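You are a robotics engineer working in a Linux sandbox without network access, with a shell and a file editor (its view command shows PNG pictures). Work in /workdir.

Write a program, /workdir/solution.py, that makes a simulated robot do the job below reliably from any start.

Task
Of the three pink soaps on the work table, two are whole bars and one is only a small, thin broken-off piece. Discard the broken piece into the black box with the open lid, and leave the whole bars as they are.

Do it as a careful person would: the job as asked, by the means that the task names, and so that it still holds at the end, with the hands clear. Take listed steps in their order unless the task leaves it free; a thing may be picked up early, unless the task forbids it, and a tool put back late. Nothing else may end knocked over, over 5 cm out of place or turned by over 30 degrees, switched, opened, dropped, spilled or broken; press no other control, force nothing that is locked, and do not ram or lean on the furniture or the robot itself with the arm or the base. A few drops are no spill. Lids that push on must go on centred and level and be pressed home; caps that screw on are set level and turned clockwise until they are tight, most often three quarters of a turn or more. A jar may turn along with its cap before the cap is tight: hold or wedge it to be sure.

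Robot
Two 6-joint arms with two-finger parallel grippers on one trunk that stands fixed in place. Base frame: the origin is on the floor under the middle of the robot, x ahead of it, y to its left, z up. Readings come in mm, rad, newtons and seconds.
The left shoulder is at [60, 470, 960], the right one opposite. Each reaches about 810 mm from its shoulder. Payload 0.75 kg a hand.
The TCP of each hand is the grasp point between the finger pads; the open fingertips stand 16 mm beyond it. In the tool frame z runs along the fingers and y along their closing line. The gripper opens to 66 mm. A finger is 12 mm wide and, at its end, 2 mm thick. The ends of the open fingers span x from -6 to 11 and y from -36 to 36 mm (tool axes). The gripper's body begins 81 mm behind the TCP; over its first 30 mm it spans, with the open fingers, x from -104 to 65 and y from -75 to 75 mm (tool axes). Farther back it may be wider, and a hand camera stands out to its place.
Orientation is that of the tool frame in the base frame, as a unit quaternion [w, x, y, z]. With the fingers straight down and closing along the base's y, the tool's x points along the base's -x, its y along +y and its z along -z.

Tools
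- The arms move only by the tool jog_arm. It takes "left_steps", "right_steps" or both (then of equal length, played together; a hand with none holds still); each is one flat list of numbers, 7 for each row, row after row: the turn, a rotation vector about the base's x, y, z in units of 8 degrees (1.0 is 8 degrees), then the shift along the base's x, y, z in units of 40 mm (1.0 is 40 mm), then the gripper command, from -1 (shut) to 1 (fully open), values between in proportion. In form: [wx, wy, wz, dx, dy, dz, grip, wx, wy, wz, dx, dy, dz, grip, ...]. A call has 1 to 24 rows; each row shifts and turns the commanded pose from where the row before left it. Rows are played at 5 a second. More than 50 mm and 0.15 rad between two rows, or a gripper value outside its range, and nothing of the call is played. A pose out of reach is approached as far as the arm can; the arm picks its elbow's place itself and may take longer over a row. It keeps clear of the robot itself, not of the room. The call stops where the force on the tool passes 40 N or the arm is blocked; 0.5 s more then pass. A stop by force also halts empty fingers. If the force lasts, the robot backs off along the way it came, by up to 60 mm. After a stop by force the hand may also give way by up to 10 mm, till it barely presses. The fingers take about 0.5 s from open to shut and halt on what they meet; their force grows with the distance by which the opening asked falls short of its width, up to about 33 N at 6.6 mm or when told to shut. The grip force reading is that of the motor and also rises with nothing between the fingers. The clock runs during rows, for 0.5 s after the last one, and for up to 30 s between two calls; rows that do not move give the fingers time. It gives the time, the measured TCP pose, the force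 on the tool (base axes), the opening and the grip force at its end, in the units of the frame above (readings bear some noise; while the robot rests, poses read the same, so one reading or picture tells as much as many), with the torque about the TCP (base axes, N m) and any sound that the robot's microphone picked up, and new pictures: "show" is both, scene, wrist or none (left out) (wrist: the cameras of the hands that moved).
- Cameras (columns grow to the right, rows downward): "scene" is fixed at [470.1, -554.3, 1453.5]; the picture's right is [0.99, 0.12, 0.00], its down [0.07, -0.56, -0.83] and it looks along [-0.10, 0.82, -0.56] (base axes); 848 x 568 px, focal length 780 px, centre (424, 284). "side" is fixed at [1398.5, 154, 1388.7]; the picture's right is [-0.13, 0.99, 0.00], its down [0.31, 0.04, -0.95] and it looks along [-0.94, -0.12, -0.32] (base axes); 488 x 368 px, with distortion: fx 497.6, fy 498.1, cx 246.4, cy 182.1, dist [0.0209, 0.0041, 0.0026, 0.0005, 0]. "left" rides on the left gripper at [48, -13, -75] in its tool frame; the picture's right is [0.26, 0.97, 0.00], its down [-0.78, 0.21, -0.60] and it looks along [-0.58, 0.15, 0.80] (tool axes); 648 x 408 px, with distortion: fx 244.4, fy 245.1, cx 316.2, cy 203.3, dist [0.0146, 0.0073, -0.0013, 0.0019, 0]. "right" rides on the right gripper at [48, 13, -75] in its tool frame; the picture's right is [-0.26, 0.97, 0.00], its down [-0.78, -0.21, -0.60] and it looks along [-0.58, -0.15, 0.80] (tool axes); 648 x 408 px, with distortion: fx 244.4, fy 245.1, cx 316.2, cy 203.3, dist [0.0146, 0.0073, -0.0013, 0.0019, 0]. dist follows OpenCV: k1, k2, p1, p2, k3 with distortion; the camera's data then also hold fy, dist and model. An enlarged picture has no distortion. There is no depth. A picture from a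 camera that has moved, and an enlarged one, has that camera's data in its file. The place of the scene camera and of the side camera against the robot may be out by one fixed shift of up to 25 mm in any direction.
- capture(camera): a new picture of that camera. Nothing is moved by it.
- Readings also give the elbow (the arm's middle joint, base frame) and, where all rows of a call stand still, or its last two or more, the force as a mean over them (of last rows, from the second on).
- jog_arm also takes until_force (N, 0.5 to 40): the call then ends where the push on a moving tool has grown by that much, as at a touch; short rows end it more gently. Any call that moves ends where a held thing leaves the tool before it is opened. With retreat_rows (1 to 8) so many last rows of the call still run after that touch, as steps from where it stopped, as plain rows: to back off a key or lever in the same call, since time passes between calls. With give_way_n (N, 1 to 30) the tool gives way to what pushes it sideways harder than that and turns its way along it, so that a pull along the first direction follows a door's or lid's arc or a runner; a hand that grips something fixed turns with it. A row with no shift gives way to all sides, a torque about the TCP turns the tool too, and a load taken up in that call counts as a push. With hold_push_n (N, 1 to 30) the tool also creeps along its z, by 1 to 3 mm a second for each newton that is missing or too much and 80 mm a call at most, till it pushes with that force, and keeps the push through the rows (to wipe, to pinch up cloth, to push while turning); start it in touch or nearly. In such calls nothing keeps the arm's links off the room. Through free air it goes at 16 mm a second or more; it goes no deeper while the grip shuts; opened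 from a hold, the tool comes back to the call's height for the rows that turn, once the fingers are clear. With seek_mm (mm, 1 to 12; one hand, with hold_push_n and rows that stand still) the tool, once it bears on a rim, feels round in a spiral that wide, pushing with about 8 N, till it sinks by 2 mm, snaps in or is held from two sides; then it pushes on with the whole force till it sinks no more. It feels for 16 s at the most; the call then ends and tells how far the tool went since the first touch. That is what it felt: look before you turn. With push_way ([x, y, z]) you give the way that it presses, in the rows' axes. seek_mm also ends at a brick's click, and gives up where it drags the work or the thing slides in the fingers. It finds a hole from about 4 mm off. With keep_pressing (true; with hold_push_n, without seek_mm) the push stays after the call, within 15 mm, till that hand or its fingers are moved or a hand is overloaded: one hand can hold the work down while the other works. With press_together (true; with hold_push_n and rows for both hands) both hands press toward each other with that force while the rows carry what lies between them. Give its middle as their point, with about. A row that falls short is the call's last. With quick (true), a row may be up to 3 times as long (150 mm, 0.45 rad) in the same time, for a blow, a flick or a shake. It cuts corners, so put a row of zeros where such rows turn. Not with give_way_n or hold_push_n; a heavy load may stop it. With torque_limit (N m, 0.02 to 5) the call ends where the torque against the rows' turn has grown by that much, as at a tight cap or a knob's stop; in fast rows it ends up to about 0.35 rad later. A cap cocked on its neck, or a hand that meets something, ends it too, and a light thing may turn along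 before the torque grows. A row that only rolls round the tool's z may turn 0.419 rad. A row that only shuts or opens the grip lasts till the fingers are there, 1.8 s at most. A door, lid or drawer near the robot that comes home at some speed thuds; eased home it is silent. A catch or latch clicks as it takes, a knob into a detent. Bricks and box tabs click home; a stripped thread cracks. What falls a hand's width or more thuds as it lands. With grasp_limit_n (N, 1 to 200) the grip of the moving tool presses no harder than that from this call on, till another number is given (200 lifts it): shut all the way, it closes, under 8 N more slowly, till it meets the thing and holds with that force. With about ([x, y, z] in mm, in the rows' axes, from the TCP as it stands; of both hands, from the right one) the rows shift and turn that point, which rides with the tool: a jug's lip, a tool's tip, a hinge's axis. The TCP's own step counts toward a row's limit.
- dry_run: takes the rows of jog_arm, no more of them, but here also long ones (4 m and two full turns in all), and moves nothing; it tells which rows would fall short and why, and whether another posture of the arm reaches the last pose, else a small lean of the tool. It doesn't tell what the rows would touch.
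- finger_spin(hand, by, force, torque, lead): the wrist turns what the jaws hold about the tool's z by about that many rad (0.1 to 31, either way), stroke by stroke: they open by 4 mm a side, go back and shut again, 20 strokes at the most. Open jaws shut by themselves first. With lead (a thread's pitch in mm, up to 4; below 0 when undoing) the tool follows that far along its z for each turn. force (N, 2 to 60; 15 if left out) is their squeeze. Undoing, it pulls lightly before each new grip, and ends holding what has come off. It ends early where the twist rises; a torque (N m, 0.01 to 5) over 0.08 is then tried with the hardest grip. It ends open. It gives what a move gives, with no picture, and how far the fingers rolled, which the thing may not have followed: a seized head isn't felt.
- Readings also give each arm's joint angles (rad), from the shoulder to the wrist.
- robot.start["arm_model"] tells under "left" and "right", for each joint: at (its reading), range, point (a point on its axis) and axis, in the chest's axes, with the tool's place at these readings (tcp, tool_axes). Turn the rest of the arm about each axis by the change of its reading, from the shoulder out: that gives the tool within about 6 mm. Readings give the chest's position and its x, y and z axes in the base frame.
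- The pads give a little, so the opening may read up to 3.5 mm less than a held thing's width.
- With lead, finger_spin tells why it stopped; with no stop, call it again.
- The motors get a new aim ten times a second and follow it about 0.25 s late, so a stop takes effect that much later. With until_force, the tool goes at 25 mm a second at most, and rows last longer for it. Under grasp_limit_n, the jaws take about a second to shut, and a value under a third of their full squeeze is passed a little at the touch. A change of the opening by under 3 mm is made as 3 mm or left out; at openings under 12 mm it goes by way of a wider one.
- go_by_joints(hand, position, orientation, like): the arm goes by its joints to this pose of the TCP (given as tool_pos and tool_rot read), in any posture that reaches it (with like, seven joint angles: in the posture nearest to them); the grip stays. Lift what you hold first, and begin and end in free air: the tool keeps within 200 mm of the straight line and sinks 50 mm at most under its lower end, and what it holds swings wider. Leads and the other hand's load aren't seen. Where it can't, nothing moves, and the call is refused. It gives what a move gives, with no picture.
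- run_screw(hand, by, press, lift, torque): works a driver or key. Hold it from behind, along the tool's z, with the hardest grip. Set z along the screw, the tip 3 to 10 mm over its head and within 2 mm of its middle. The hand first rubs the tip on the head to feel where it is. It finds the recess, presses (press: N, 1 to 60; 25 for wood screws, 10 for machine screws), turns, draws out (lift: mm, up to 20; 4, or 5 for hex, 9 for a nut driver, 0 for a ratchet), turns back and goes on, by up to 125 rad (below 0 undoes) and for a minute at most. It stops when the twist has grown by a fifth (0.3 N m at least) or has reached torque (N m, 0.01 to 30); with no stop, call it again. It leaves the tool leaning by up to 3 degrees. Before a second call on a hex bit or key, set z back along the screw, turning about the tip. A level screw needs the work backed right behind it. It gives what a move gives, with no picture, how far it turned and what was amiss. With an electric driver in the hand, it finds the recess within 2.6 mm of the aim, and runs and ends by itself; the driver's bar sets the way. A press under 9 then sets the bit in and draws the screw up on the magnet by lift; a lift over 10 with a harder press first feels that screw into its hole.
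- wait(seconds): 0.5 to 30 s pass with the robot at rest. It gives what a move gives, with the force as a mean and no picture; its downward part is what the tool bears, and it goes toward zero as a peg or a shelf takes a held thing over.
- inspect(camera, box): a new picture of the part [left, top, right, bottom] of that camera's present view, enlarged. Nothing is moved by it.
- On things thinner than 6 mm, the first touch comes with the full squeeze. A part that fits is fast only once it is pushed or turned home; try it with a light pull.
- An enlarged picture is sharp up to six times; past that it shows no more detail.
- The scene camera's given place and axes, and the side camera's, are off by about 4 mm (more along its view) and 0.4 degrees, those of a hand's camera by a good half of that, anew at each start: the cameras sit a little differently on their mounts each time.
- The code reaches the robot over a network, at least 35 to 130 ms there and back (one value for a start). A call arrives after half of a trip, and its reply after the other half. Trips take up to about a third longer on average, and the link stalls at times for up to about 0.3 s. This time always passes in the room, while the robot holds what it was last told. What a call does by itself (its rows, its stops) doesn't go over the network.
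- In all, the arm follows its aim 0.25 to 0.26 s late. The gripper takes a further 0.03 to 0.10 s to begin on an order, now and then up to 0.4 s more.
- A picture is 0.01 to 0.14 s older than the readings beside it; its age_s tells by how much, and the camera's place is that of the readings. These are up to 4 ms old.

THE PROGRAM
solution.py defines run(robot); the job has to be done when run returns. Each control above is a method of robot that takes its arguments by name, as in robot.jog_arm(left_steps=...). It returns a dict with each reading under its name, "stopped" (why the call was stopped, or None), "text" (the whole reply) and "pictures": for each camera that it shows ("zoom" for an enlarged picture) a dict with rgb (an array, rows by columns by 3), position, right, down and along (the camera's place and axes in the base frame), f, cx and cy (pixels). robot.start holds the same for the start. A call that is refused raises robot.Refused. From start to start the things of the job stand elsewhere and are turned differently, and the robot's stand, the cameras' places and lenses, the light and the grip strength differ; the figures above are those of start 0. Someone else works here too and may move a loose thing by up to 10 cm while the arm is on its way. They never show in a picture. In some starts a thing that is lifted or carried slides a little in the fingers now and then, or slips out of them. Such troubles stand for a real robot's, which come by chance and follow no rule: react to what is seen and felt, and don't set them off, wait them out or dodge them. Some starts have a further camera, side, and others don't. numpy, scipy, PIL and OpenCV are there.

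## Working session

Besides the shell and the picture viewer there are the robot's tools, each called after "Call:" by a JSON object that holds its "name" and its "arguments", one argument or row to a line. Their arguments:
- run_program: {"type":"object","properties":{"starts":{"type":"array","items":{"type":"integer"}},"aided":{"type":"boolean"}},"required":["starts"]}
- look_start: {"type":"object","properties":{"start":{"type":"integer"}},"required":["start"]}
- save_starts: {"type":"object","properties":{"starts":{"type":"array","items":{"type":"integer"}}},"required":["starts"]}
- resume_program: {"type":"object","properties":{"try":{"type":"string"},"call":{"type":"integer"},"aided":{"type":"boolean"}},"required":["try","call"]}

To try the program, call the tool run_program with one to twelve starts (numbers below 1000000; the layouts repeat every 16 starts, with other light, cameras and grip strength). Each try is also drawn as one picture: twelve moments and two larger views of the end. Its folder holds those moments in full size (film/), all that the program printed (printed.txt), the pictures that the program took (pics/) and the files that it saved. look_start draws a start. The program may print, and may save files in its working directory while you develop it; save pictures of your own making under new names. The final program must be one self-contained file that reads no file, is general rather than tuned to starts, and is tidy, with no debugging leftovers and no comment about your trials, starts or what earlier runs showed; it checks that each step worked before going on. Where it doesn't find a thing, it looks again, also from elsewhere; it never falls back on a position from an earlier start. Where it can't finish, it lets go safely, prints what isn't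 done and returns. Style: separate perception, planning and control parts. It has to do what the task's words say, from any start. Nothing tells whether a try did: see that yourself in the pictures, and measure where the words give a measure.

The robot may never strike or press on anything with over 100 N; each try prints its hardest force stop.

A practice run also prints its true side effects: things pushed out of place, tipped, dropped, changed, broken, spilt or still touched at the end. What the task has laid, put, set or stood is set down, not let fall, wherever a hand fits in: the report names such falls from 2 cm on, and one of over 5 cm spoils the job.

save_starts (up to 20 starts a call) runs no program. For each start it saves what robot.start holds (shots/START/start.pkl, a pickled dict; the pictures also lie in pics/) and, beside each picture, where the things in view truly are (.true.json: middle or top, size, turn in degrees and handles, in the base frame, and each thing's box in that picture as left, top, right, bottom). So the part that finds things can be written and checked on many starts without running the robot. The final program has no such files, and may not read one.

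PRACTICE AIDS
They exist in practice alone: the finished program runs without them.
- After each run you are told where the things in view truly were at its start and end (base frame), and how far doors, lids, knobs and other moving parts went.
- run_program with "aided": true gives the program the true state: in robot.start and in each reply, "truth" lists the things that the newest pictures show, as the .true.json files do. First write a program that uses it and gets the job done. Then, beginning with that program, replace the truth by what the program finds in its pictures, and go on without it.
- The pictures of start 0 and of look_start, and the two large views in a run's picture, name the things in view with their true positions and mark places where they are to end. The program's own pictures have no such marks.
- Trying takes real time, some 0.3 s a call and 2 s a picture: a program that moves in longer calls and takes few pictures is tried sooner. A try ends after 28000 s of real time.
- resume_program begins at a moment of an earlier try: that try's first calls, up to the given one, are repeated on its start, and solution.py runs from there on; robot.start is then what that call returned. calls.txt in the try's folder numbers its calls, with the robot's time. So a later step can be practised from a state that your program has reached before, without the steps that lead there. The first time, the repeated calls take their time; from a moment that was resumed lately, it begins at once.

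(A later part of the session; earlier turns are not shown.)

```bash
cd /workdir && ls -la . src dev runs && cat src/a_geom.py
```

```text
.:
total 36
drwxr-xr-x  8 agent agent 4096 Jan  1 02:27 .
drwxr-xr-x 22 root  root  4096 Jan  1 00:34 ..
drwxr-xr-x  2 agent agent 4096 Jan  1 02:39 dev
drwxr-xr-x  2 agent agent 4096 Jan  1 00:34 pics
drwxr-xr-x  8 agent agent 4096 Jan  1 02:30 runs
drwxr-xr-x 18 agent agent 4096 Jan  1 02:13 shots
-rw-r--r--  1 agent agent 2834 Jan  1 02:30 solution.py
drwxr-xr-x  2 agent agent 4096 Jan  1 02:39 src
drwxr-xr-x  3 agent agent 4096 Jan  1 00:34 start0

dev:
total 31024
drwxr-xr-x 2 agent agent    4096 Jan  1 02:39 .
drwxr-xr-x 8 agent agent    4096 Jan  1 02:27 ..
-rw-r--r-- 1 agent agent  194084 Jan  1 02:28 cal.pkl
-rw-r--r-- 1 agent agent    1383 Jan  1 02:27 cal.py
-rw-r--r-- 1 agent agent    1908 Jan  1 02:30 cal2.py
-rw-r--r-- 1 agent agent    1190 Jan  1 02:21 col.py
-rw-r--r-- 1 agent agent    1276 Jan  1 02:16 common.py
-rw-r--r-- 1 agent agent    1772 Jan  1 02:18 explib.py
-rw-r--r-- 1 agent agent    2128 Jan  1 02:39 lib.py
-rw-r--r-- 1 agent agent 1502767 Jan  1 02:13 m_left_0.png
-rw-r--r-- 1 agent agent 1570071 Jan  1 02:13 m_left_1.png
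-rw-r--r-- 1 agent agent 1462027 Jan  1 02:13 m_left_2.png
-rw-r--r-- 1 agent agent 1556656 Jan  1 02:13 m_left_3.png
-rw-r--r-- 1 agent agent 1513196 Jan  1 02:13 m_right_0.png
-rw-r--r-- 1 agent agent 1576718 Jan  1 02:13 m_right_1.png
-rw-r--r-- 1 agent agent 1482394 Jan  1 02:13 m_right_2.png
-rw-r--r-- 1 agent agent 1567725 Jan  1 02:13 m_right_3.png
-rw-r--r-- 1 agent agent 2757223 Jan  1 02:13 m_scene_0.png
-rw-r--r-- 1 agent agent 2981453 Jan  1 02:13 m_scene_1.png
-rw-r--r-- 1 agent agent 2947554 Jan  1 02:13 m_scene_2.png
-rw-r--r-- 1 agent agent 3066374 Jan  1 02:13 m_scene_3.png
-rw-r--r-- 1 agent agent 1190397 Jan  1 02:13 m_side_0.png
-rw-r--r-- 1 agent agent 1177316 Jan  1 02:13 m_side_1.png
-rw-r--r-- 1 agent agent 1222364 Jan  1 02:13 m_side_2.png
-rw-r--r-- 1 agent agent 1155832 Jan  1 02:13 m_side_3.png
-rw-r--r-- 1 agent agent     887 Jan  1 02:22 maps.py
-rw-r--r-- 1 agent agent    1136 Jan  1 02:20 shape.py
-rw-r--r-- 1 agent agent     695 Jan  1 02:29 t1.py
-rw-r--r-- 1 agent agent     526 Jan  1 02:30 t2.py
-rw-r--r-- 1 agent agent    1449 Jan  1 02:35 t3.py
-rw-r--r-- 1 agent agent     416 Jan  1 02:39 t4.py
-rw-r--r-- 1 agent agent 2753181 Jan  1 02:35 v.png

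runs:
total 32
drwxr-xr-x 8 agent agent 4096 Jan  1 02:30 .
drwxr-xr-x 8 agent agent 4096 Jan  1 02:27 ..
drwxr-xr-x 4 agent agent 4096 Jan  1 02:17 002_start0
drwxr-xr-x 4 agent agent 4096 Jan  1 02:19 003_start0
drwxr-xr-x 4 agent agent 4096 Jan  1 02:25 004_start0
drwxr-xr-x 4 agent agent 4096 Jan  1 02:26 004_start12
drwxr-xr-x 4 agent agent 4096 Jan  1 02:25 004_start5
drwxr-xr-x 4 agent agent 4096 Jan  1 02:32 005_start12

src:
total 44
drwxr-xr-x 2 agent agent  4096 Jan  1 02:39 .
drwxr-xr-x 8 agent agent  4096 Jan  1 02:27 ..
-rw-r--r-- 1 agent agent 10337 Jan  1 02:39 a_geom.py
-rw-r--r-- 1 agent agent 24204 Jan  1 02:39 b_perc.py
"""Pick the broken-off piece of soap from the work table and discard it into the open black box.

Parts of this file: geometry (sizes of the things and of the hand), perception (outlines of
known shapes fitted to the pictures), planning (reach and clearance), control (moves that are
corrected by what the hand camera sees) and the job itself.  Lengths are in mm, angles in rad.
"""
import itertools
from dataclasses import dataclass, replace

import cv2
import numpy as np
from scipy.linalg import block_diag
from scipy.spatial.transform import Rotation

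# ======================================================================================
# Geometry
# ======================================================================================

TABLE_Z = 840.0
UP = np.array([0.0, 0.0, 1.0])
HANDS = ("left", "right")


def turn(rotvec):
    return Rotation.from_rotvec(rotvec).as_matrix()


def rotvec_of(matrix):
    return Rotation.from_matrix(matrix).as_rotvec()


def unit(v):
    return v / np.linalg.norm(v, axis=-1, keepdims=True)


def ramp(value, zero, one):
    return np.clip((value - zero) / (one - zero), 0.0, 1.0)


@dataclass(frozen=True)
class Pose:
    """A frame: its origin p and its axes as the columns of R.  Both may be stacks."""
    p: np.ndarray
    R: np.ndarray

    def __getitem__(self, index):
        return Pose(self.p[index], self.R[index])

    def apply(self, points):
        return points @ np.swapaxes(self.R, -1, -2) + self.p[..., None, :]

    def local(self, points):
        return (points - self.p) @ self.R

    def shifted(self, shift):
        return Pose(self.p + shift, self.R)

    def towards(self, other, fractions):
        """Poses at these fractions of the straight way to another pose."""
        f = np.asarray(fractions, float)[:, None]
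        return Pose(self.p + f * (other.p - self.p), turn(f * rotvec_of(other.R @ self.R.T)) @ self.R)


@dataclass(frozen=True)
class Block:
    """An oriented cuboid."""
    centre: np.ndarray
    half: np.ndarray
    R: np.ndarray

    @staticmethod
    def spanning(xs, ys, zs):
        low, high = np.array([xs, ys, zs], float).T
        return Block((low + high) / 2, (high - low) / 2, np.eye(3))

    def placed(self, pose):
        return Block(pose.p + pose.R @ self.centre, self.half, pose.R @ self.R)

    def corners(self):
        return self.centre + (np.array(list(itertools.product((-1, 1), repeat=3))) * self.half) @ self.R.T

    def distance(self, points):
        """Signed distance of points from the surface."""
        q = np.abs((points - self.centre) @ self.R) - self.half
        return np.linalg.norm(np.maximum(q, 0), axis=-1) + np.minimum(q.max(axis=-1), 0)

    def crossing(self, origin, rays):
        """Where rays enter and leave, the axis of the face that they enter, and the cosine against it."""
        origin, rays = (origin - self.centre) @ self.R, rays @ self.R + 1e-12
        near, far = ((sign * np.sign(rays) * self.half - origin) / rays for sign in (-1, 1))
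        face = near.argmax(axis=-1)
        return near.max(axis=-1), far.min(axis=-1), face, np.abs(np.take_along_axis(rays, face[..., None], -1))[..., 0]


def rounded_slab(size, corner, edge):
    """Vertices of a slab that stands on z = 0, with round corners and round upper and lower edges."""
    vertices = []
    for rise, inset in ((0, 1), (0.3, 0.3), (1, 0)):
        for angle in np.radians([0, 30, 60, 90]):
            radius = corner - inset * edge
            x = size[0] / 2 - corner + radius * np.cos(angle)
            y = size[1] / 2 - corner + radius * np.sin(angle)
            vertices += itertools.product((-x, x), (-y, y), (rise * edge, size[2] - rise * edge))
    return np.unique(np.round(vertices, 3), axis=0)


@dataclass(frozen=True, eq=False)
class Shape:
    """A kind of thing in its own frame, whose origin lies on the table."""
    name: str
    colour: str        # the colour map in which it stands out
    hulls: tuple       # vertices of the convex parts that make its outline
    blocks: tuple      # what the hand has to keep clear of
    core: np.ndarray   # a point well inside it
    yaws: np.ndarray   # the turns at which it is looked for


def soap_shape(name, size, corner, edge):
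    x, y, z = size
    return Shape(name, "pink", (rounded_slab(size, corner, edge),),
                 (Block.spanning((-x / 2, x / 2), (-y / 2, y / 2), (0, z)),),
                 np.array([0, 0, z / 2]), np.radians(np.arange(0, 180, 15)))


PIECE_SIZE = np.array([46.0, 31.0, 14.0])
PIECE = soap_shape("piece", PIECE_SIZE, 12.0, 3.5)
BAR = soap_shape("bar", (76.0, 54.0, 36.0), 5.0, 5.0)

# The box has its hinge on its +y side; the open lid leans a little over the mouth.
BOX_SIZE = np.array([88.0, 70.0, 102.0])
BOX_WALL = 3.0
BOX_BODY = Block.spanning((-44, 44), (-35, 35), (0, 102))
BOX_LID = Block.spanning((-44, 44), (-68.5, 1.5), (-9, 1)).placed(
    Pose(np.array([0, 32.7, 111.0]), turn([-np.radians(80), 0, 0])))
BOX_WALLS = (Block.spanning((-44, -41), (-35, 35), (0, 102)), Block.spanning((41, 44), (-35, 35), (0, 102)),
             Block.spanning((-44, 44), (-35, -32), (0, 102)), Block.spanning((-44, 44), (32, 35), (0, 102)))
BOX = Shape("box", "dark", (rounded_slab(BOX_SIZE, 2.0, 1.0), BOX_LID.corners()), BOX_WALLS + (BOX_LID,),
            np.array([0, 0, 60.0]), np.radians(np.arange(0, 360, 12)))

# The sewing machine, from the point under its wheel: only ever an obstacle.
MACHINE = Shape("machine", "green",
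                (Block.spanning((-95, 95), (-12, 380), (12, 22)).corners(),
                 rounded_slab((72, 72, 230), 35.0, 10.0) + (0, 55, 5),
                 Block.spanning((-25, 25), (55, 360), (175, 225)).corners()),
                (Block.spanning((-110, 110), (-35, 400), (0, 24)), Block.spanning((-58, 45), (12, 100), (0, 240)),
                 Block.spanning((-66, 66), (-18, 12), (134, 266)), Block.spanning((40, 70), (-85, 0), (185, 215)),
                 Block.spanning((-45, 45), (55, 400), (0, 290))),
                np.array([-70, 15, 22.0]), np.radians([-5, 0, 5]))

# The hand in the tool frame.  A finger's rows: z, x from, x to, and y from, y to outside its pad.
FINGERTIP = 16.0
FULL_OPENING = 66.0
FINGER_SECTIONS = np.array([[16, -5, 8, 0, 2], [-10, -13, 15, 2, 15], [-35, -22, 21, 4, 25],
                            [-55, -30, 30, 6, 28], [-64, -28, 28, 7, 28], [-76, -21, 21, 7, 28]], float)
HAND_BLOCKS = (Block.spanning((-22, 24), (-77, 77), (-107, -76)),
               Block.spanning((-116, -62), (-26, 26), (-143, -98)),
               Block.spanning((-62, 33), (-32, 32), (-180, -90)))
HAND_CAMERA = {"left": Block.spanning((24, 66), (-26, -2), (-97, -72)),
               "right": Block.spanning((24, 66), (2, 26), (-97, -72))}


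def finger_points(opening, side, sections=FINGER_SECTIONS):
    return np.array([(x, side * (opening / 2 + y), z) for z, x0, x1, y0, y1 in sections
                     for x in (x0, x1) for y in (y0, y1)])


def tool_pose(reading, hand):
    w, x, y, z = reading[hand + "_tool_rot"]
    return Pose(np.array(reading[hand + "_tool_pos"], float), Rotation.from_quat([x, y, z, w]).as_matrix())


class Kinematics:
    """One arm.  Its joints: waist, upper arm and forearm from the vertical, forearm roll, wrist bend, spin."""

    def __init__(self, start, hand):
        model = start["arm_model"][hand]
        points = np.array(model["point"]) @ np.array(start["chest axes"]) + start["chest position"]
        self.shoulder = points[1]
        self.upper, self.fore = (np.linalg.norm(points[b] - points[a]) for a, b in ((1, 3), (3, 5)))
        self.tool = np.linalg.norm(np.array(model["tcp"]) - model["point"][5])
        upper_arm, outward = points[3] - points[1], unit((points[5] - points[1])[:2])
        crank = np.arctan2(upper_arm[:2] @ outward, upper_arm[2]) - model["at"][1]
        ranges = np.array(model["range"])
        self.low = np.array([ranges[0, 0], ranges[1, 0] + crank, 0, ranges[4, 0], 0.15, ranges[6, 0]])
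        self.high = np.array([ranges[0, 1], ranges[1, 1] + crank, np.pi, ranges[4, 1], ranges[5, 1], ranges[6, 1]])

    def wrist(self, pose):
        return pose.p - self.tool * pose.R[..., 2]

    def stretch(self, pose):
        """How far the wrist is from the shoulder, as a share of the straight arm."""
        return np.linalg.norm(self.wrist(pose) - self.shoulder, axis=-1) / (self.upper + self.fore)

    def joints(self, pose):
        x, y, z = np.moveaxis(self.wrist(pose) - self.shoulder, -1, 0)
        span, slope = np.sqrt(x * x + y * y + z * z), np.arctan2(np.hypot(x, y), z)

        def corner(near, far):
            return np.arccos(np.clip((span ** 2 + near ** 2 - far ** 2) / (2 * span * near), -1, 1))

        waist, fore = np.arctan2(y, x), slope + corner(self.fore, self.upper)
        W = np.swapaxes(self._turns("ZY", waist, fore), -1, -2) @ pose.R
        return np.stack([waist, slope - corner(self.upper, self.fore), fore,
                         np.arctan2(W[..., 1, 2], W[..., 0, 2]), np.arccos(np.clip(W[..., 2, 2], -1, 1)),
                         np.arctan2(W[..., 2, 1], -W[..., 2, 0])], axis=-1)

    @staticmethod
    def _turns(axes, *angles):
        return Rotation.from_euler(axes, np.stack(angles, axis=-1)).as_matrix()

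    def elbow(self, q):
        return self.shoulder + self.upper * self._turns("ZY", q[..., 0], q[..., 1])[..., 2]

    def pose(self, q):
        forearm = self._turns("ZY", q[..., 0], q[..., 2])
        R = forearm @ self._turns("ZYZ", q[..., 3], q[..., 4], q[..., 5])
        return Pose(self.elbow(q) + self.fore * forearm[..., 2] + self.tool * R[..., 2], R)

    def slack(self, q):
        """The angle left to the nearest end of a joint's travel."""
        return np.minimum(q - self.low, self.high - q).min(axis=-1)

    def jacobian(self, pose):
        """Shift (rows 0 to 2) and turn (rows 3 to 5) of the tool for a turn of each joint."""
        q, wrist = self.joints(pose), self.wrist(pose)
        elbow, across = self.elbow(q), np.array([-np.sin(q[0]), np.cos(q[0]), 0])
        forearm, fingers = unit(wrist - elbow), pose.R[:, 2]
        axes = np.array([UP, across, across, forearm, unit(np.cross(forearm, fingers)), fingers])
        pivots = np.array([self.shoulder, self.shoulder, elbow, wrist, wrist, wrist])
        return np.vstack([np.cross(axes, pose.p - pivots).T, axes.T])
```

```bash
cd /workdir && cat src/b_perc.py
```

```text
# ======================================================================================
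# Perception
# ======================================================================================

SEARCH_X, SEARCH_Y = (290, 830), (-400, 480)
SHAPES = {"bar 1": BAR, "bar 2": BAR, "box": BOX, "piece": PIECE, "machine": MACHINE}


@dataclass(eq=False)
class Thing:
    shape: Shape
    p: np.ndarray
    yaw: float

    @property
    def pose(self):
        c, s = np.cos(self.yaw), np.sin(self.yaw)
        return Pose(self.p, np.array([[c, -s, 0], [s, c, 0], [0, 0, 1]]))

    @property
    def core(self):
        return self.p + self.pose.R @ self.shape.core

    def blocks(self):
        return [block.placed(self.pose) for block in self.shape.blocks]


@dataclass(frozen=True)
class Offset:
    """How far a camera or a hand truly is from its reading: a shift, and a turn about its origin."""
    shift: np.ndarray
    rotvec: np.ndarray

    def true_pose(self, read):
        return Pose(read.p + self.shift, turn(self.rotvec) @ read.R)

    def read_pose(self, true):
        return Pose(true.p - self.shift, turn(-self.rotvec) @ true.R)

    def plus(self, change):
        return Offset(self.shift + change[:3], self.rotvec + change[3:])


NO_OFFSET = Offset(np.zeros(3), np.zeros(3))


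def colour_maps(rgb):
    """How much each pixel looks like soap, black plastic, green enamel or the wooden top (0 to 1).

    Colours are taken against the table's wood, which cancels the camera's cast and brightness.
    The edge maps are not saturated, so that an edge lies where they fall fastest.
    """
    image = cv2.GaussianBlur(rgb.astype(np.float32), (0, 0), 0.7) + 2
    red, blue = np.log(image[..., 0] / image[..., 1]), np.log(image[..., 2] / image[..., 1])
    level = image.max(axis=2)
    wooden = (blue < -0.14) & (blue > -0.6) & (red > 0.04) & (red < 0.33) & (level > 105)
    wood_red, wood_blue, wood_level = ([np.median(c[wooden]) for c in (red, blue, level)]
                                       if wooden.sum() > 500 else (0.17, -0.3, 185.0))
    level = level / wood_level
    magenta = (red + blue - wood_red - wood_blue) / -wood_blue
    green = ramp(red, -0.02, -0.1) * ramp(level, 0.1, 0.17) * ramp(level, 0.9, 0.75)
    red, blue = red / wood_red, blue / wood_blue
    return {"pink": ramp(magenta, 0.3, 0.7) * ramp(red, 0.3, 0.65) * ramp(level, 0.35, 0.55),
            "pink edge": np.clip(magenta, -0.5, 1.6) * ramp(level, 0.2, 0.35),
            "dark": ramp(level, 0.55, 0.25),
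            "dark edge": 1.8 * (1 - np.minimum(level, 1.15)),
            "green": green,
            "green edge": green,
            "wood": ramp(magenta, 0.7, 0.4) * ramp(blue, 0.2, 0.45) * ramp(red, 0.15, 0.4) * ramp(level, 0.4, 0.6)}


def inside_polygon(corners, pixels):
    """Which pixels lie in a convex polygon, given in the order of cv2.convexHull."""
    steps = np.roll(corners, -1, axis=0) - corners
    relative = pixels[:, None] - corners
    return (steps[:, 0] * relative[..., 1] - steps[:, 1] * relative[..., 0] > 0).all(axis=1)


class View:
    """One picture, free of distortion, with the place of its camera and the parts that the robot hides."""

    def __init__(self, camera, picture, reading, hidden=()):
        """hidden: further convex bodies that block the sight, as points in the base frame."""
        self.camera = camera
        self.focal = np.array([picture["f"], picture.get("fy", picture["f"])])
        self.middle = np.array([picture["cx"], picture["cy"]])
        self.read = Pose(np.array(picture["position"], float), Rotation.from_matrix(
            np.array([picture["right"], picture["down"], picture["along"]]).T).as_matrix())
        self.mount = tool_pose(reading, camera) if camera in HANDS else self.read
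        self.place(NO_OFFSET)
        self.rgb = np.ascontiguousarray(picture["rgb"])
        covered = np.ones(self.rgb.shape[:2], np.float32)
        if picture.get("dist") is not None:
            K = np.array([[self.focal[0], 0, self.middle[0]], [0, self.focal[1], self.middle[1]], [0, 0, 1]])
            self.rgb, covered = (cv2.undistort(a, K, np.array(picture["dist"], float)) for a in (self.rgb, covered))
        self.maps = colour_maps(self.rgb)
        self.open = cv2.erode((covered > 0.99).astype(np.uint8), np.ones((5, 5), np.uint8), borderValue=0)
        for hand in HANDS:
            parts = [finger_points(reading[hand + "_gripper_width"], side) for side in (-1, 1)]
            if hand != camera:
                parts += [block.corners() for block in HAND_BLOCKS]
            for part in parts:
                self._hide(tool_pose(reading, hand).apply(part))
        for part in hidden:
            self._hide(part)

    def _hide(self, points):
        pixels, depth = self.project(points)
        if (depth > 4).sum() >= 3:
            hull = cv2.convexHull(np.clip(pixels[depth > 4], -8000, 8000).astype(np.int32))
            cv2.fillConvexPoly(self.open, hull, 0)
            cv2.polylines(self.open, [hull], True, 0, 14)

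    def place(self, offset):
        """Put the camera where this offset of its mount takes it."""
        self.offset, R = offset, turn(offset.rotvec)
        self.frame = Pose(self.mount.p + offset.shift + R @ (self.read.p - self.mount.p), R @ self.read.R)

    def project(self, points):
        """Pixels and depths of points."""
        seen = self.frame.local(points)
        depth = np.maximum(seen[..., 2], 1.0)
        return seen[..., :2] / depth[..., None] * self.focal + self.middle, depth

    def pixels_for(self, width, point):
        return max(1.5, width * self.focal[0] / self.project(point)[1])

    @staticmethod
    def at(image, pixels):
        """The image's values at the nearest pixels, 0 beyond its border."""
        col, row = np.moveaxis(np.rint(np.clip(pixels, -1, 9999)).astype(int), -1, 0)
        inside = (col >= 0) & (row >= 0) & (col < image.shape[1]) & (row < image.shape[0])
        return image[row * inside, col * inside] * inside

    def hulls(self, thing):
        """For each convex part of a thing: the points that make its outline, and their pixels."""
        found = []
        for vertices in thing.shape.hulls:
            points = thing.pose.apply(vertices)
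            pixels, depth = self.project(points)
            if depth.min() > 10:
                order = cv2.convexHull(pixels.astype(np.float32), returnPoints=False)[:, 0]
                found.append((points[order], pixels[order]))
        return found

    def outline(self, thing, count, others=()):
        """Points spread along a thing's outline, their outward normals, and which no other thing hides."""
        hulls = self.hulls(thing)
        result = [np.zeros((0, 5))]
        for index, (points, pixels) in enumerate(hulls):
            steps = np.roll(pixels, -1, axis=0) - pixels
            ends = np.r_[0, np.cumsum(np.linalg.norm(steps, axis=1))]
            along = (np.arange(count) + 0.5) / count * ends[-1]
            edge = np.searchsorted(ends, along) - 1
            share = ((along - ends[edge]) / np.diff(ends)[edge])[:, None]
            samples = points[edge] * (1 - share) + np.roll(points, -1, axis=0)[edge] * share
            normals = unit(steps[edge])[:, ::-1] * (1, -1)
            outer = np.ones(count, bool)
            for _, cover in hulls[:index] + hulls[index + 1:]:
                outer &= ~inside_polygon(cover, self.project(samples)[0] + 2 * normals)
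            result.append(np.c_[samples, normals][outer])
        result = np.vstack(result)
        points, normals = result[:, :3], result[:, 3:]
        pixels, depth = self.project(points)
        clear = np.ones(len(points), bool)
        for other in others:
            for corners, cover in self.hulls(other) if other is not thing else ():
                behind = (depth > self.project(corners)[1].mean()) | (other.shape.colour == thing.shape.colour)
                clear &= ~(behind & inside_polygon(cover, pixels + 2 * normals))
        return points, normals, clear

    def evidence(self, colour, pixels, normals, gap):
        """Per outline pixel: up to 1 for an edge of that colour, 0 if hidden, down to -1 for bare table."""
        inner, outer = pixels - gap * normals, pixels + gap * normals
        inside, outside = self.at(self.maps[colour], inner), self.at(self.maps[colour], outer)
        if colour == "pink":
            outside = np.maximum(outside, 0.6 * (1 - self.at(self.maps["wood"], outer)))
            against = np.maximum(1 - inside - self.at(self.maps["dark"], inner), 0)
        else:
            against = self.at(self.maps["wood"], inner)
        return (inside * (1 - outside) - against) * self.at(self.open, inner) * self.at(self.open, outer)

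    def judge(self, thing, others=()):
        """The shares of a thing's outline that speak for and against its being there."""
        points, normals, clear = self.outline(thing, 48, others)
        if not len(points):
            return 0.0, 0.0
        evidence = clear * self.evidence(thing.shape.colour, self.project(points)[0], normals,
                                         max(2.0, self.pixels_for(2.5, thing.core)))
        return float(np.maximum(evidence, 0).mean()), float(np.maximum(-evidence, 0).mean())


def mirroring(view, box, pixels):
    """Which pixels show a face of the glossy box at so flat an angle that it mirrors the table."""
    rays = unit(np.c_[(pixels - view.middle) / view.focal, np.ones(len(pixels))]) @ view.frame.R.T
    flat = np.zeros(len(pixels), bool)
    for part in (BOX_BODY, BOX_LID):
        near, far, face, slant = part.placed(box.pose).crossing(view.frame.p, rays)
        mouth = (face == 2) & (part is BOX_BODY)
        flat |= (near < far) & ~mouth & (slant < 0.27)
    return flat


def find_edges(view, thing, others, reach):
    """Where the picture shows edges within reach (mm) of a thing's outline: points, normals, pixels."""
    points, normals, clear = view.outline(thing, 64, others)
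    points, normals = points[clear], normals[clear]
    if not len(points):
        return points, normals, normals
    colour, pixels = thing.shape.colour, view.project(points)[0]
    reach = int(np.ceil(np.clip(view.pixels_for(reach, thing.core), 2.5, 40)))
    steps = np.arange(-reach - 2, reach + 2.1, 0.5)
    lines = pixels[:, None] + steps[:, None] * normals[:, None]
    profile = cv2.remap(view.maps[colour + " edge"].astype(np.float32),
                        np.clip(lines, -9, 9999).astype(np.float32), None, cv2.INTER_LINEAR)
    visible = view.at(view.open, lines) > 0
    before, after = profile[:, :-8], profile[:, 8:]
    drop = (before - after) * (visible[:, :-8] & visible[:, 8:]) * ramp(before, 0.45, 0.9)
    best = np.argmax(drop * (1 - 0.3 * (steps[4:-4] / reach) ** 2), axis=1)
    rows, window = np.arange(len(best)), best[:, None] + np.arange(8)
    fall = np.maximum(-np.diff(profile, axis=1)[rows[:, None], window], 0) ** 2 + 1e-12
    edges = pixels + (((steps[window] + 0.25) * fall).sum(axis=1) / fall.sum(axis=1))[:, None] * normals
    good = (drop[rows, best] > 0.35) & (view.at(view.open, edges + 4 * normals) > 0)
    good &= view.at(view.open, pixels) > 0
    if colour == "pink":
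        good &= view.at(view.maps["dark"], edges + 3 * normals) < 0.7
    elif thing.shape is BOX:
        good &= ~mirroring(view, thing, pixels - 1.5 * normals)
    return points[good], normals[good], edges[good]


def fit_outlines(views, things, prior, others, reaches=(6, 4, 4, 3, 2, 2), moved=None):
    """Shift the cameras and the things until the outlines lie on the edges in the pictures.

    The unknowns are six per view (shift, turn) and four per thing (shift, yaw); prior is their
    covariance, and moved is how far they already are from its mean.  Returns both anew.
    """
    information = np.linalg.inv(prior)
    moved = np.zeros(len(prior)) if moved is None else moved
    first_thing = 6 * len(views)
    for reach in reaches:
        normal, rhs = information.copy(), -information @ moved
        for (i, view), (j, thing) in itertools.product(enumerate(views), enumerate(things)):
            points, normals, edges = find_edges(view, thing, others, reach)
            if len(points) < 8:
                continue
            pixels, depth = view.project(points)
            miss = ((edges - pixels) * normals).sum(axis=1)
            weights = 0.15 / (1 + (miss / max(0.8, 0.35 * view.pixels_for(reach, thing.core))) ** 2)
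            slope = normals * view.focal / depth[:, None]
            slope = np.c_[slope, -(slope * (pixels - view.middle) / view.focal).sum(axis=1)] @ view.frame.R.T
            J = np.c_[-slope, -np.cross(points - view.mount.p - view.offset.shift, slope),
                      slope, np.cross(points - thing.p, slope)[:, 2]]
            columns = np.r_[6 * i + np.arange(6), first_thing + 4 * j + np.arange(4)]
            normal[np.ix_(columns, columns)] += J.T @ (J * weights[:, None])
            rhs[columns] += J.T @ (weights * miss)
        step = np.linalg.solve(normal, rhs)
        moved = moved + step
        for view, change in zip(views, step[:first_thing].reshape(-1, 6)):
            view.place(view.offset.plus(change))
        for thing, change in zip(things, step[first_thing:].reshape(-1, 4)):
            thing.p, thing.yaw = thing.p + change[:3], thing.yaw + change[3]
    return np.linalg.inv(normal), moved


def fit_thing(views, thing, others=(), spread=(15, 15, 0.5, 0.4)):
    """Fit one thing with the cameras held still."""
    fit_outlines(views, [thing], np.diag(np.r_[np.full(6 * len(views), 1e-5), spread] ** 2), others,
                 (8, 6, 6, 4, 4, 3, 2))
    return thing


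def align(view, things, prior, rng):
    """Find the camera's offset, drawn from its prior, that brings the known things onto the picture."""
    outlines = [(thing, *view.outline(thing, 24, things)) for thing in things]
    start, best = view.offset, np.zeros(6)
    root = np.linalg.cholesky(prior)
    for scale, width in ((1.2, 6.0), (0.4, 4.0), (0.15, 3.0)):
        draws = best + np.r_[np.zeros((1, 6)), scale * rng.standard_normal((1500, 6))]
        changes = draws @ root.T
        R = turn(start.rotvec + changes[:, 3:])
        places = view.mount.p + start.shift + changes[:, :3] + R @ (view.read.p - view.mount.p)
        scores = -0.01 * (draws ** 2).sum(axis=1)
        for thing, points, normals, clear in outlines:
            if clear.any():
                seen = (points[clear] - places[:, None]) @ (R @ view.read.R)
                pixels = seen[..., :2] / np.maximum(seen[..., 2:], 1) * view.focal + view.middle
                evidence = view.evidence(thing.shape.colour, pixels, normals[clear],
                                         view.pixels_for(width, thing.core))
                scores += np.maximum(evidence, 0.3 * evidence).sum(axis=1) / len(points)
        best = draws[np.argmax(scores)]
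    view.place(start.plus(root @ best))
    fit_outlines([view], things, block_diag(prior, 1e-8 * np.eye(4 * len(things))), things,
                 (10, 8, 6, 4, 3), np.r_[root @ best, np.zeros(4 * len(things))])


def search(view, shape, count=3):
    """The places and turns on the table at which a shape fits this picture best."""
    step = 5 if shape.colour == "pink" else 8
    grid = np.array(np.meshgrid(np.arange(*SEARCH_X, step), np.arange(*SEARCH_Y, step), TABLE_Z)).reshape(3, -1).T
    pixels = view.project(grid + shape.core)[0]
    grid = grid[view.at(view.maps[shape.colour], pixels) * view.at(view.open, pixels) > 0.5]
    around = np.linspace(0, 2 * np.pi, 16, endpoint=False)
    ring = (60 if shape is PIECE else 90) * np.c_[np.cos(around), np.sin(around), 0 * around]
    grid = grid[view.at(view.maps["wood"], view.project((grid + shape.core * (1, 1, 0))[:, None] + ring)[0])
                .mean(axis=1) > 0.1]
    cells = np.unique(grid[:, :2] // 60, axis=0, return_inverse=True)[1].ravel()
    found = []
    for cell in np.unique(cells):
        places = grid[cells == cell]
        for yaw in shape.yaws:
            model = Thing(shape, places.mean(axis=0), yaw)
            points, normals, _ = view.outline(model, 24)
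            if len(points):
                pixels = view.project(points + (places - model.p)[:, None])[0]
                scores = view.evidence(shape.colour, pixels, normals, view.pixels_for(0.7 * step, model.core)).mean(1)
                found.append((scores.max(), Thing(shape, places[scores.argmax()], yaw)))
    best = []
    for score, thing in sorted(found, key=lambda pair: -pair[0]):
        if score > 0.1 and len(best) < count and not any(alike(thing, other) for other in best):
            best.append(thing)
    return best


def alike(a, b, distance=25.0):
    turned = abs((a.yaw - b.yaw + np.pi) % (2 * np.pi) - np.pi)
    return np.linalg.norm(a.p - b.p) < distance and (a.shape is not BOX or turned < 0.6)


def overlap(a, b):
    """Whether two things would stand in each other."""
    solids = [BOX_BODY.placed(b.pose)] if b.shape is BOX else b.blocks()
    return min(block.distance(a.p + 7 * UP) for block in solids) < (8 if a.shape is PIECE else 20)


class World:
    """Where the things stand and how far each camera and hand is from its reading, as one Kalman filter.

    A hand's error is made of errors in its six joints plus a free shift and turn.
    """

    def __init__(self, start):
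        self.arms = {hand: Kinematics(start, hand) for hand in HANDS}
        self.things = {}
        self.views = {}
        self.rng = np.random.default_rng(0)
        self._first = {hand: self.arms[hand].jacobian(tool_pose(start, hand))[:3] for hand in HANDS}
        self._last = {hand: tool_pose(start, hand) for hand in HANDS}
        fixed = [14.0] * 3 + [0.006] * 3
        hand = [8.0] * 3 + [0.015] * 3 + list(np.radians([1.5, 1.2, 1.5, 4.0, 2.5, 2.5]))
        spreads = {"scene": fixed, "side": fixed, "left": hand, "right": hand,
                   **{name: [1.0] * 4 for name in SHAPES}}
        ends = np.cumsum([len(spread) for spread in spreads.values()])
        self._slots = {name: np.arange(end - len(spread), end) for (name, spread), end in zip(spreads.items(), ends)}
        self._state = np.zeros(ends[-1])
        self._covariance = np.diag(np.concatenate(list(spreads.values())) ** 2)

    def _mapping(self, name, read=None):
        """The matrix that gives a camera's offset, or a thing's place, from the filter's state."""
        part = np.eye(len(self._slots[name]))
        if name in HANDS:
            J = self.arms[name].jacobian(read)
            part = np.c_[np.eye(6), np.r_[J[:3] - self._first[name], J[3:]]]
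        rows = np.zeros((len(part), len(self._state)))
        rows[:, self._slots[name]] = part
        return rows

    def offset(self, camera, read):
        return NO_OFFSET.plus(self._mapping(camera, read) @ self._state)

    def true_pose(self, hand, read):
        return self.offset(hand, read).true_pose(read)

    def read_pose(self, hand, true):
        """What the hand reads when it truly is at this pose."""
        read = self.offset(hand, true).read_pose(true)
        return self.offset(hand, read).read_pose(true)

    def doubt(self, hand, read, name):
        """The standard deviation, in its worst direction, of a thing's place against the hand's."""
        rows = self._mapping(hand, read)[:3] - self._mapping(name)[:3]
        return float(np.sqrt(np.linalg.eigvalsh(rows @ self._covariance @ rows.T)[-1]))

    def _loosen(self, name, spread):
        slots = self._slots[name][:len(spread)]
        self._covariance[slots, slots] += np.square(spread)

    def _enter(self, name, thing):
        self.things[name] = thing
        self._covariance[self._slots[name]] = self._covariance[:, self._slots[name]] = 0
        self._loosen(name, [40, 40, 2.0 if name == "piece" else 0.5, 0.5])

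    def _revise(self, name, views, thorough):
        """Look for a thing that is unknown or not where it was.  Returns whether it got a new place."""
        current, shape = self.things.get(name), SHAPES[name]
        others = [thing for key, thing in self.things.items() if key != name]

        def support(thing):
            verdicts = np.array([view.judge(thing, others) for view in views])
            return (verdicts[:, 0] - verdicts[:, 1]).sum()

        if current is not None and not thorough and (
                shape is MACHINE or max(view.judge(current, others)[1] for view in views) < 0.17):
            return False
        rivals = [fit_thing(views, rival, others) for view in views for rival in search(view, shape)
                  if not any(overlap(rival, other) for other in others if other.shape is not PIECE)]
        best = max(rivals, key=support, default=None)
        standing = support(current) if current is not None else 0.0
        if best is not None and support(best) > max(0.15 if shape is MACHINE else 0.3, standing + 0.15):
            if current is not None and alike(best, current, 4.0):
                return False
            self._enter(name, best)
            return True
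        if standing < -0.25:
            del self.things[name]
        return False

    def observe(self, views, names=tuple(SHAPES), thorough=False):
        """Take in pictures of one moment.  names: the things that stand on the table."""
        self.things = {name: thing for name, thing in self.things.items() if name in names}
        for name, thing in self.things.items():
            self._loosen(name, [1.5, 1.5, 0.2, 0.03] if name == "piece" else [0.5, 0.5, 0.05, 0.005])
        for view in views:
            self.views[view.camera] = view
            if view.camera in HANDS:
                last, self._last[view.camera] = self._last[view.camera], view.mount
                way = np.linalg.norm(view.mount.p - last.p) + 150 * np.linalg.norm(rotvec_of(view.mount.R @ last.R.T))
                self._loosen(view.camera, np.repeat([1.0, 0.003], 3) * np.sqrt(0.1 + way / 60))
        mappings = [self._mapping(view.camera, view.mount) for view in views]
        expected = [NO_OFFSET.plus(rows @ self._state) for rows in mappings]
        for view, rows, offset in zip(views, mappings, expected):
            view.place(offset)
            marks = [replace(thing) for thing in self.things.values() if thing.shape is not MACHINE]
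            if marks:
                align(view, marks, self._against(rows), self.rng)
        for name in names:
            self._revise(name, views, thorough)
        marks = [name for name in self.things if name != "machine"]
        rows = np.vstack(mappings + [self._mapping(name) for name in marks])
        prior = rows @ self._covariance @ rows.T
        moved = np.concatenate([np.r_[view.offset.shift - offset.shift, view.offset.rotvec - offset.rotvec]
                                for view, offset in zip(views, expected)] + [np.zeros(4 * len(marks))])
        posterior, moved = fit_outlines(views, [self.things[name] for name in marks], prior,
                                        list(self.things.values()), moved=moved)
        gain = np.linalg.solve(prior, rows @ self._covariance).T
        change = gain @ moved
        self._state += change
        self._covariance -= gain @ (prior - posterior) @ gain.T
        self._covariance = (self._covariance + self._covariance.T) / 2
        if "machine" in self.things and marks:
            shift = np.mean([change[self._slots[name][:2]] for name in marks], axis=0)
            self.things["machine"].p = self.things["machine"].p + np.r_[shift, 0]

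    def _against(self, rows):
        """The covariance of a camera's offset against the things as a whole."""
        marks = [self._mapping(name)[:3] for name in self.things if name != "machine"]
        rows = rows - np.r_[np.mean(marks, axis=0), np.zeros((3, len(self._state)))]
        return rows @ self._covariance @ rows.T + np.diag(np.repeat([0.5, 0.001], 3) ** 2)

    def sight(self, camera, name):
        """How clearly that camera's newest picture shows a thing where it is taken to be (up to 1)."""
        if name not in self.things:
            return 0.0
        support, against = self.views[camera].judge(self.things[name], list(self.things.values()))
        return support - against
```

```bash
cd /workdir && cat dev/common.py dev/lib.py dev/t4.py dev/explib.py; cat shots/0/pics/000_scene.true.json | head -150
```

```text
import pickle, json, numpy as np, cv2
from scipy.spatial.transform import Rotation as Rot
def load(s):
    d=pickle.load(open(f'/workdir/shots/{s}/start.pkl','rb'))
    T=[];seen=set()
    for c in d['pictures']:
        for t in json.load(open(f'/workdir/shots/{s}/pics/000_{c}.true.json'))['things']:
            k=(t['name'],tuple(t['centre']))
            if k in seen: continue
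            seen.add(k);T.append(t)
    return d,T
def proj(p,X):
    R=np.array([p['right'],p['down'],p['along']])
    c=(np.atleast_2d(X)-p['position'])@R.T
    x=c[:,0]/c[:,2];y=c[:,1]/c[:,2]
    if 'dist' in p:
        k1,k2,p1,p2,k3=p['dist'];r2=x*x+y*y;g=1+k1*r2+k2*r2*r2+k3*r2**3
        x,y=x*g+2*p1*x*y+p2*(r2+2*x*x),y*g+p1*(r2+2*y*y)+2*p2*x*y
    return np.c_[p['f']*x+p['cx'],p.get('fy',p['f'])*y+p['cy']]
def corners(t):
    s=np.array(t['size'])/2
    P=np.array([[a,b,c] for a in(-1,1) for b in(-1,1) for c in(-1,1)])*s
    return P@Rot.from_euler('z',t['yaw'],degrees=True).as_matrix().T+t['centre']
E=[(i,j) for i in range(8) for j in range(i) if bin(i^j).count('1')==1]
def drawbox(im,p,C,col=(0,255,0),k=1,off=(0,0)):
    u=(proj(p,C)-off+0.5)*k-0.5
    for i,j in E: cv2.line(im,tuple(np.round(u[i]*16).astype(int)),tuple(np.round(u[j]*16).astype(int)),col,1,cv2.LINE_AA,4)
import glob,sys,pickle,json
exec(''.join(open(f).read() for f in sorted(glob.glob('/workdir/src/*.py'))))
sys.path.insert(0,'/workdir/dev')
from common import load
np.set_printoptions(precision=1,suppress=True,linewidth=200)
def true_things(T):
    out=[]
    for t in T:
        if t['name'] in('soap end','soap bar','cotton pad box'):
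            sh={'soap end':PIECE,'soap bar':BAR,'cotton pad box':BOX}[t['name']]
            out.append(Thing(sh,np.array(t['centre'][:2]+[840.]),np.radians(t['yaw']+(90 if sh is PIECE else 0))))
    return out
def overlay(v,things,k=1,gamma=0.7):
    im=(255*(v.rgb[:,:,::-1]/255.)**gamma).astype(np.uint8)
    im=cv2.resize(im,None,fx=k,fy=k,interpolation=cv2.INTER_CUBIC)
    cs,_=cv2.findContours(v.open,cv2.RETR_LIST,cv2.CHAIN_APPROX_SIMPLE)
    cv2.drawContours(im,[(c*k).astype(np.int32) for c in cs],-1,(255,128,0),1)
    for t in things:
        for _,px in v.hulls(t):
            cv2.polylines(im,[np.round(np.clip((px+.5)*k-.5,-3000,3000)*16).astype(np.int32)],True,{'piece':(0,0,255),'bar':(0,255,0),'box':(0,255,255)}.get(t.shape.name,(255,0,255)),1,cv2.LINE_AA,4)
    return im
def sheet(ims,cols,fn='/workdir/dev/v.png',size=None):
    if size: ims=[cv2.resize(i,size,interpolation=cv2.INTER_AREA) for i in ims]
    while len(ims)%cols: ims.append(np.zeros_like(ims[0]))
    cv2.imwrite(fn,np.vstack([np.hstack(ims[i:i+cols]) for i in range(0,len(ims),cols)]))
def errors(w,T,skip=()):
    tr=true_things(T); out={}
    cr=[t for t in T if 'crank' in t['name']]
    if cr: tr.append(Thing(MACHINE,np.array(cr[0]['pivot'][:2]+[840.]),0.))
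    for n,t in w.things.items():
        c=[x for x in tr if x.shape is t.shape]
        if not c: continue
        x=min(c,key=lambda x:np.linalg.norm(x.p-t.p))
        per=360 if t.shape in(BOX,MACHINE) else 180
        out[n]=np.r_[t.p-x.p,(np.degrees(t.yaw-x.yaw)+per/2)%per-per/2]
    m=np.median([e[:2] for n,e in out.items() if n!='machine'],0) if out else np.zeros(2)
    return ' '.join(['common %s'%m]+['%s%s'%(n[0]+n[-1],np.round(out[n]-np.r_[m,0,0]).astype(int)) if n in out else n+':NONE' for n in SHAPES if n not in skip])
exec(open('/workdir/dev/lib.py').read())
import time
ims=[]
for s in map(int,sys.argv[1:]):
    d,T=load(s); t0=time.time()
    w=World(d)
    V=[View(c,d['pictures'][c],d) for c in ('scene','side','left','right') if c in d['pictures']]
    w.observe(V[:1]); e1=errors(w,T)
    w.observe(V,thorough=True)
    print(s,'%.1fs'%(time.time()-t0),e1,'\n       ',errors(w,T),[np.degrees(v.offset.rotvec) for v in V[-2:]])
import numpy as np, pickle
from scipy.spatial.transform import Rotation as Rot
LOG=[]
def pose(r,h):
    w,x,y,z=r[h+'_tool_rot']
    return np.array(r[h+'_tool_pos'],float),Rot.from_quat([x,y,z,w]).as_matrix()
def frame(z,xhint):
    z=np.array(z,float);z/=np.linalg.norm(z);x=np.array(xhint,float);x-=z*(x@z);x/=np.linalg.norm(x)
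    return np.c_[x,np.cross(z,x),z]
def lean(az,tilt,roll=0):
    a,t=np.radians(az),np.radians(tilt)
    R0=np.diag([-1.,1,-1])
    return (Rot.from_euler('z',a)*Rot.from_euler('y',-t)).as_matrix()@R0@Rot.from_euler('z',np.radians(roll)).as_matrix()
class X:
    def __init__(s,robot): s.robot=robot; s.r=robot.start; s.g={'left':1,'right':1}
    def go(s,h,p,R=None,grip=None,show='none',step=35,tag='go',**kw):
        p0,R0=pose(s.r,h)
        if R is None: R=R0
        if grip is not None: s.g[h]=grip
        d=np.array(p)-p0; w=Rot.from_matrix(R@R0.T).as_rotvec()
        n=int(max(1,np.ceil(np.linalg.norm(d)/step),np.ceil(np.linalg.norm(w)/0.13)))
        row=list(np.degrees(w)/8/n)+list(d/40/n)+[s.g[h]]
        rows=[row]*n+([] if kw else [[0]*6+[s.g[h]]])
        while rows:
            s.r=s.robot.jog_arm(**{h+'_steps':[float(v) for r in rows[:24] for v in r]},show=show if len(rows)<=24 else 'none',**kw)
            rows=rows[24:]
        p1,R1=pose(s.r,h)
        print(tag,s.r['time_s'],h,p1,'err',np.round(p1-p,1),np.round(np.degrees(Rot.from_matrix(R1@R.T).as_rotvec()),1),s.r[h+'_force'],s.r[h+'_gripper_width'],s.r['stopped'])
        LOG.append((tag,h,s.r))
        return s.r
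    def save(s): pickle.dump((s.robot.start,LOG),open('log.pkl','wb'))
def proj(p,X):
    c=np.array([p['right'],p['down'],p['along']])@(np.array(X)-p['position'])
    return np.array([p['f']*c[0]/c[2]+p['cx'],p['f']*c[1]/c[2]+p['cy']])
{"time_s": 0.0, "things": [{"name": "soap end", "centre": [385.0, 154.0, 847.0], "size": [31.0, 46.0, 14.0], "yaw": -123.0, "tilt": 0, "foot_top_z": [840.0, 854.0], "box": [409, 347, 448, 376]}, {"name": "cotton pad box", "centre": [570.0, -34.0, 891.0], "size": [88.0, 70.0, 102.0], "yaw": 24.0, "tilt": 0, "foot_top_z": [840.0, 942.0], "box": [543, 396, 675, 544]}, {"name": "soap bar", "centre": [400.0, 230.0, 858.0], "size": [76.0, 54.0, 36.0], "yaw": 90.0, "tilt": 0, "foot_top_z": [840.0, 876.0], "box": [423, 289, 471, 347]}, {"name": "soap bar", "centre": [400.0, -20.0, 858.0], "size": [76.0, 54.0, 36.0], "yaw": 160.0, "tilt": 0, "foot_top_z": [840.0, 876.0], "box": [379, 427, 469, 508]}, {"name": "cotton pad box lid", "centre": [561.0, -13.0, 984.0], "handles": [[563.0, -18.0, 1018.0]], "moves": "turns", "axis": [-0.91, -0.4, 0.0], "pivot": [557.0, -4.0, 951.0], "now": 80.0, "shut_open": [0.0, 80.0], "box": [553, 337, 662, 414]}, {"name": "sewing machine crank", "centre": [630.0, 267.0, 1040.0], "handles": [[675.0, 224.0, 1040.0]], "moves": "turns", "axis": [0.0, -1.0, 0.0], "pivot": [620.0, 280.0, 1040.0], "now": -0.0, "shut_open": [0.0, 360.0], "box": [589, 122, 716, 230]}, {"name": "sewing machine stitch length dial", "centre": [570.0, 335.0, 950.0], "handles": [[565.0, 335.0, 950.0]], "moves": "turns", "axis": [1.0, 0.0, 0.0], "pivot": [580.0, 335.0, 950.0], "now": 0.0, "shut_open": [0.0, 120.0], "box": [579, 210, 598, 228]}]}
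```

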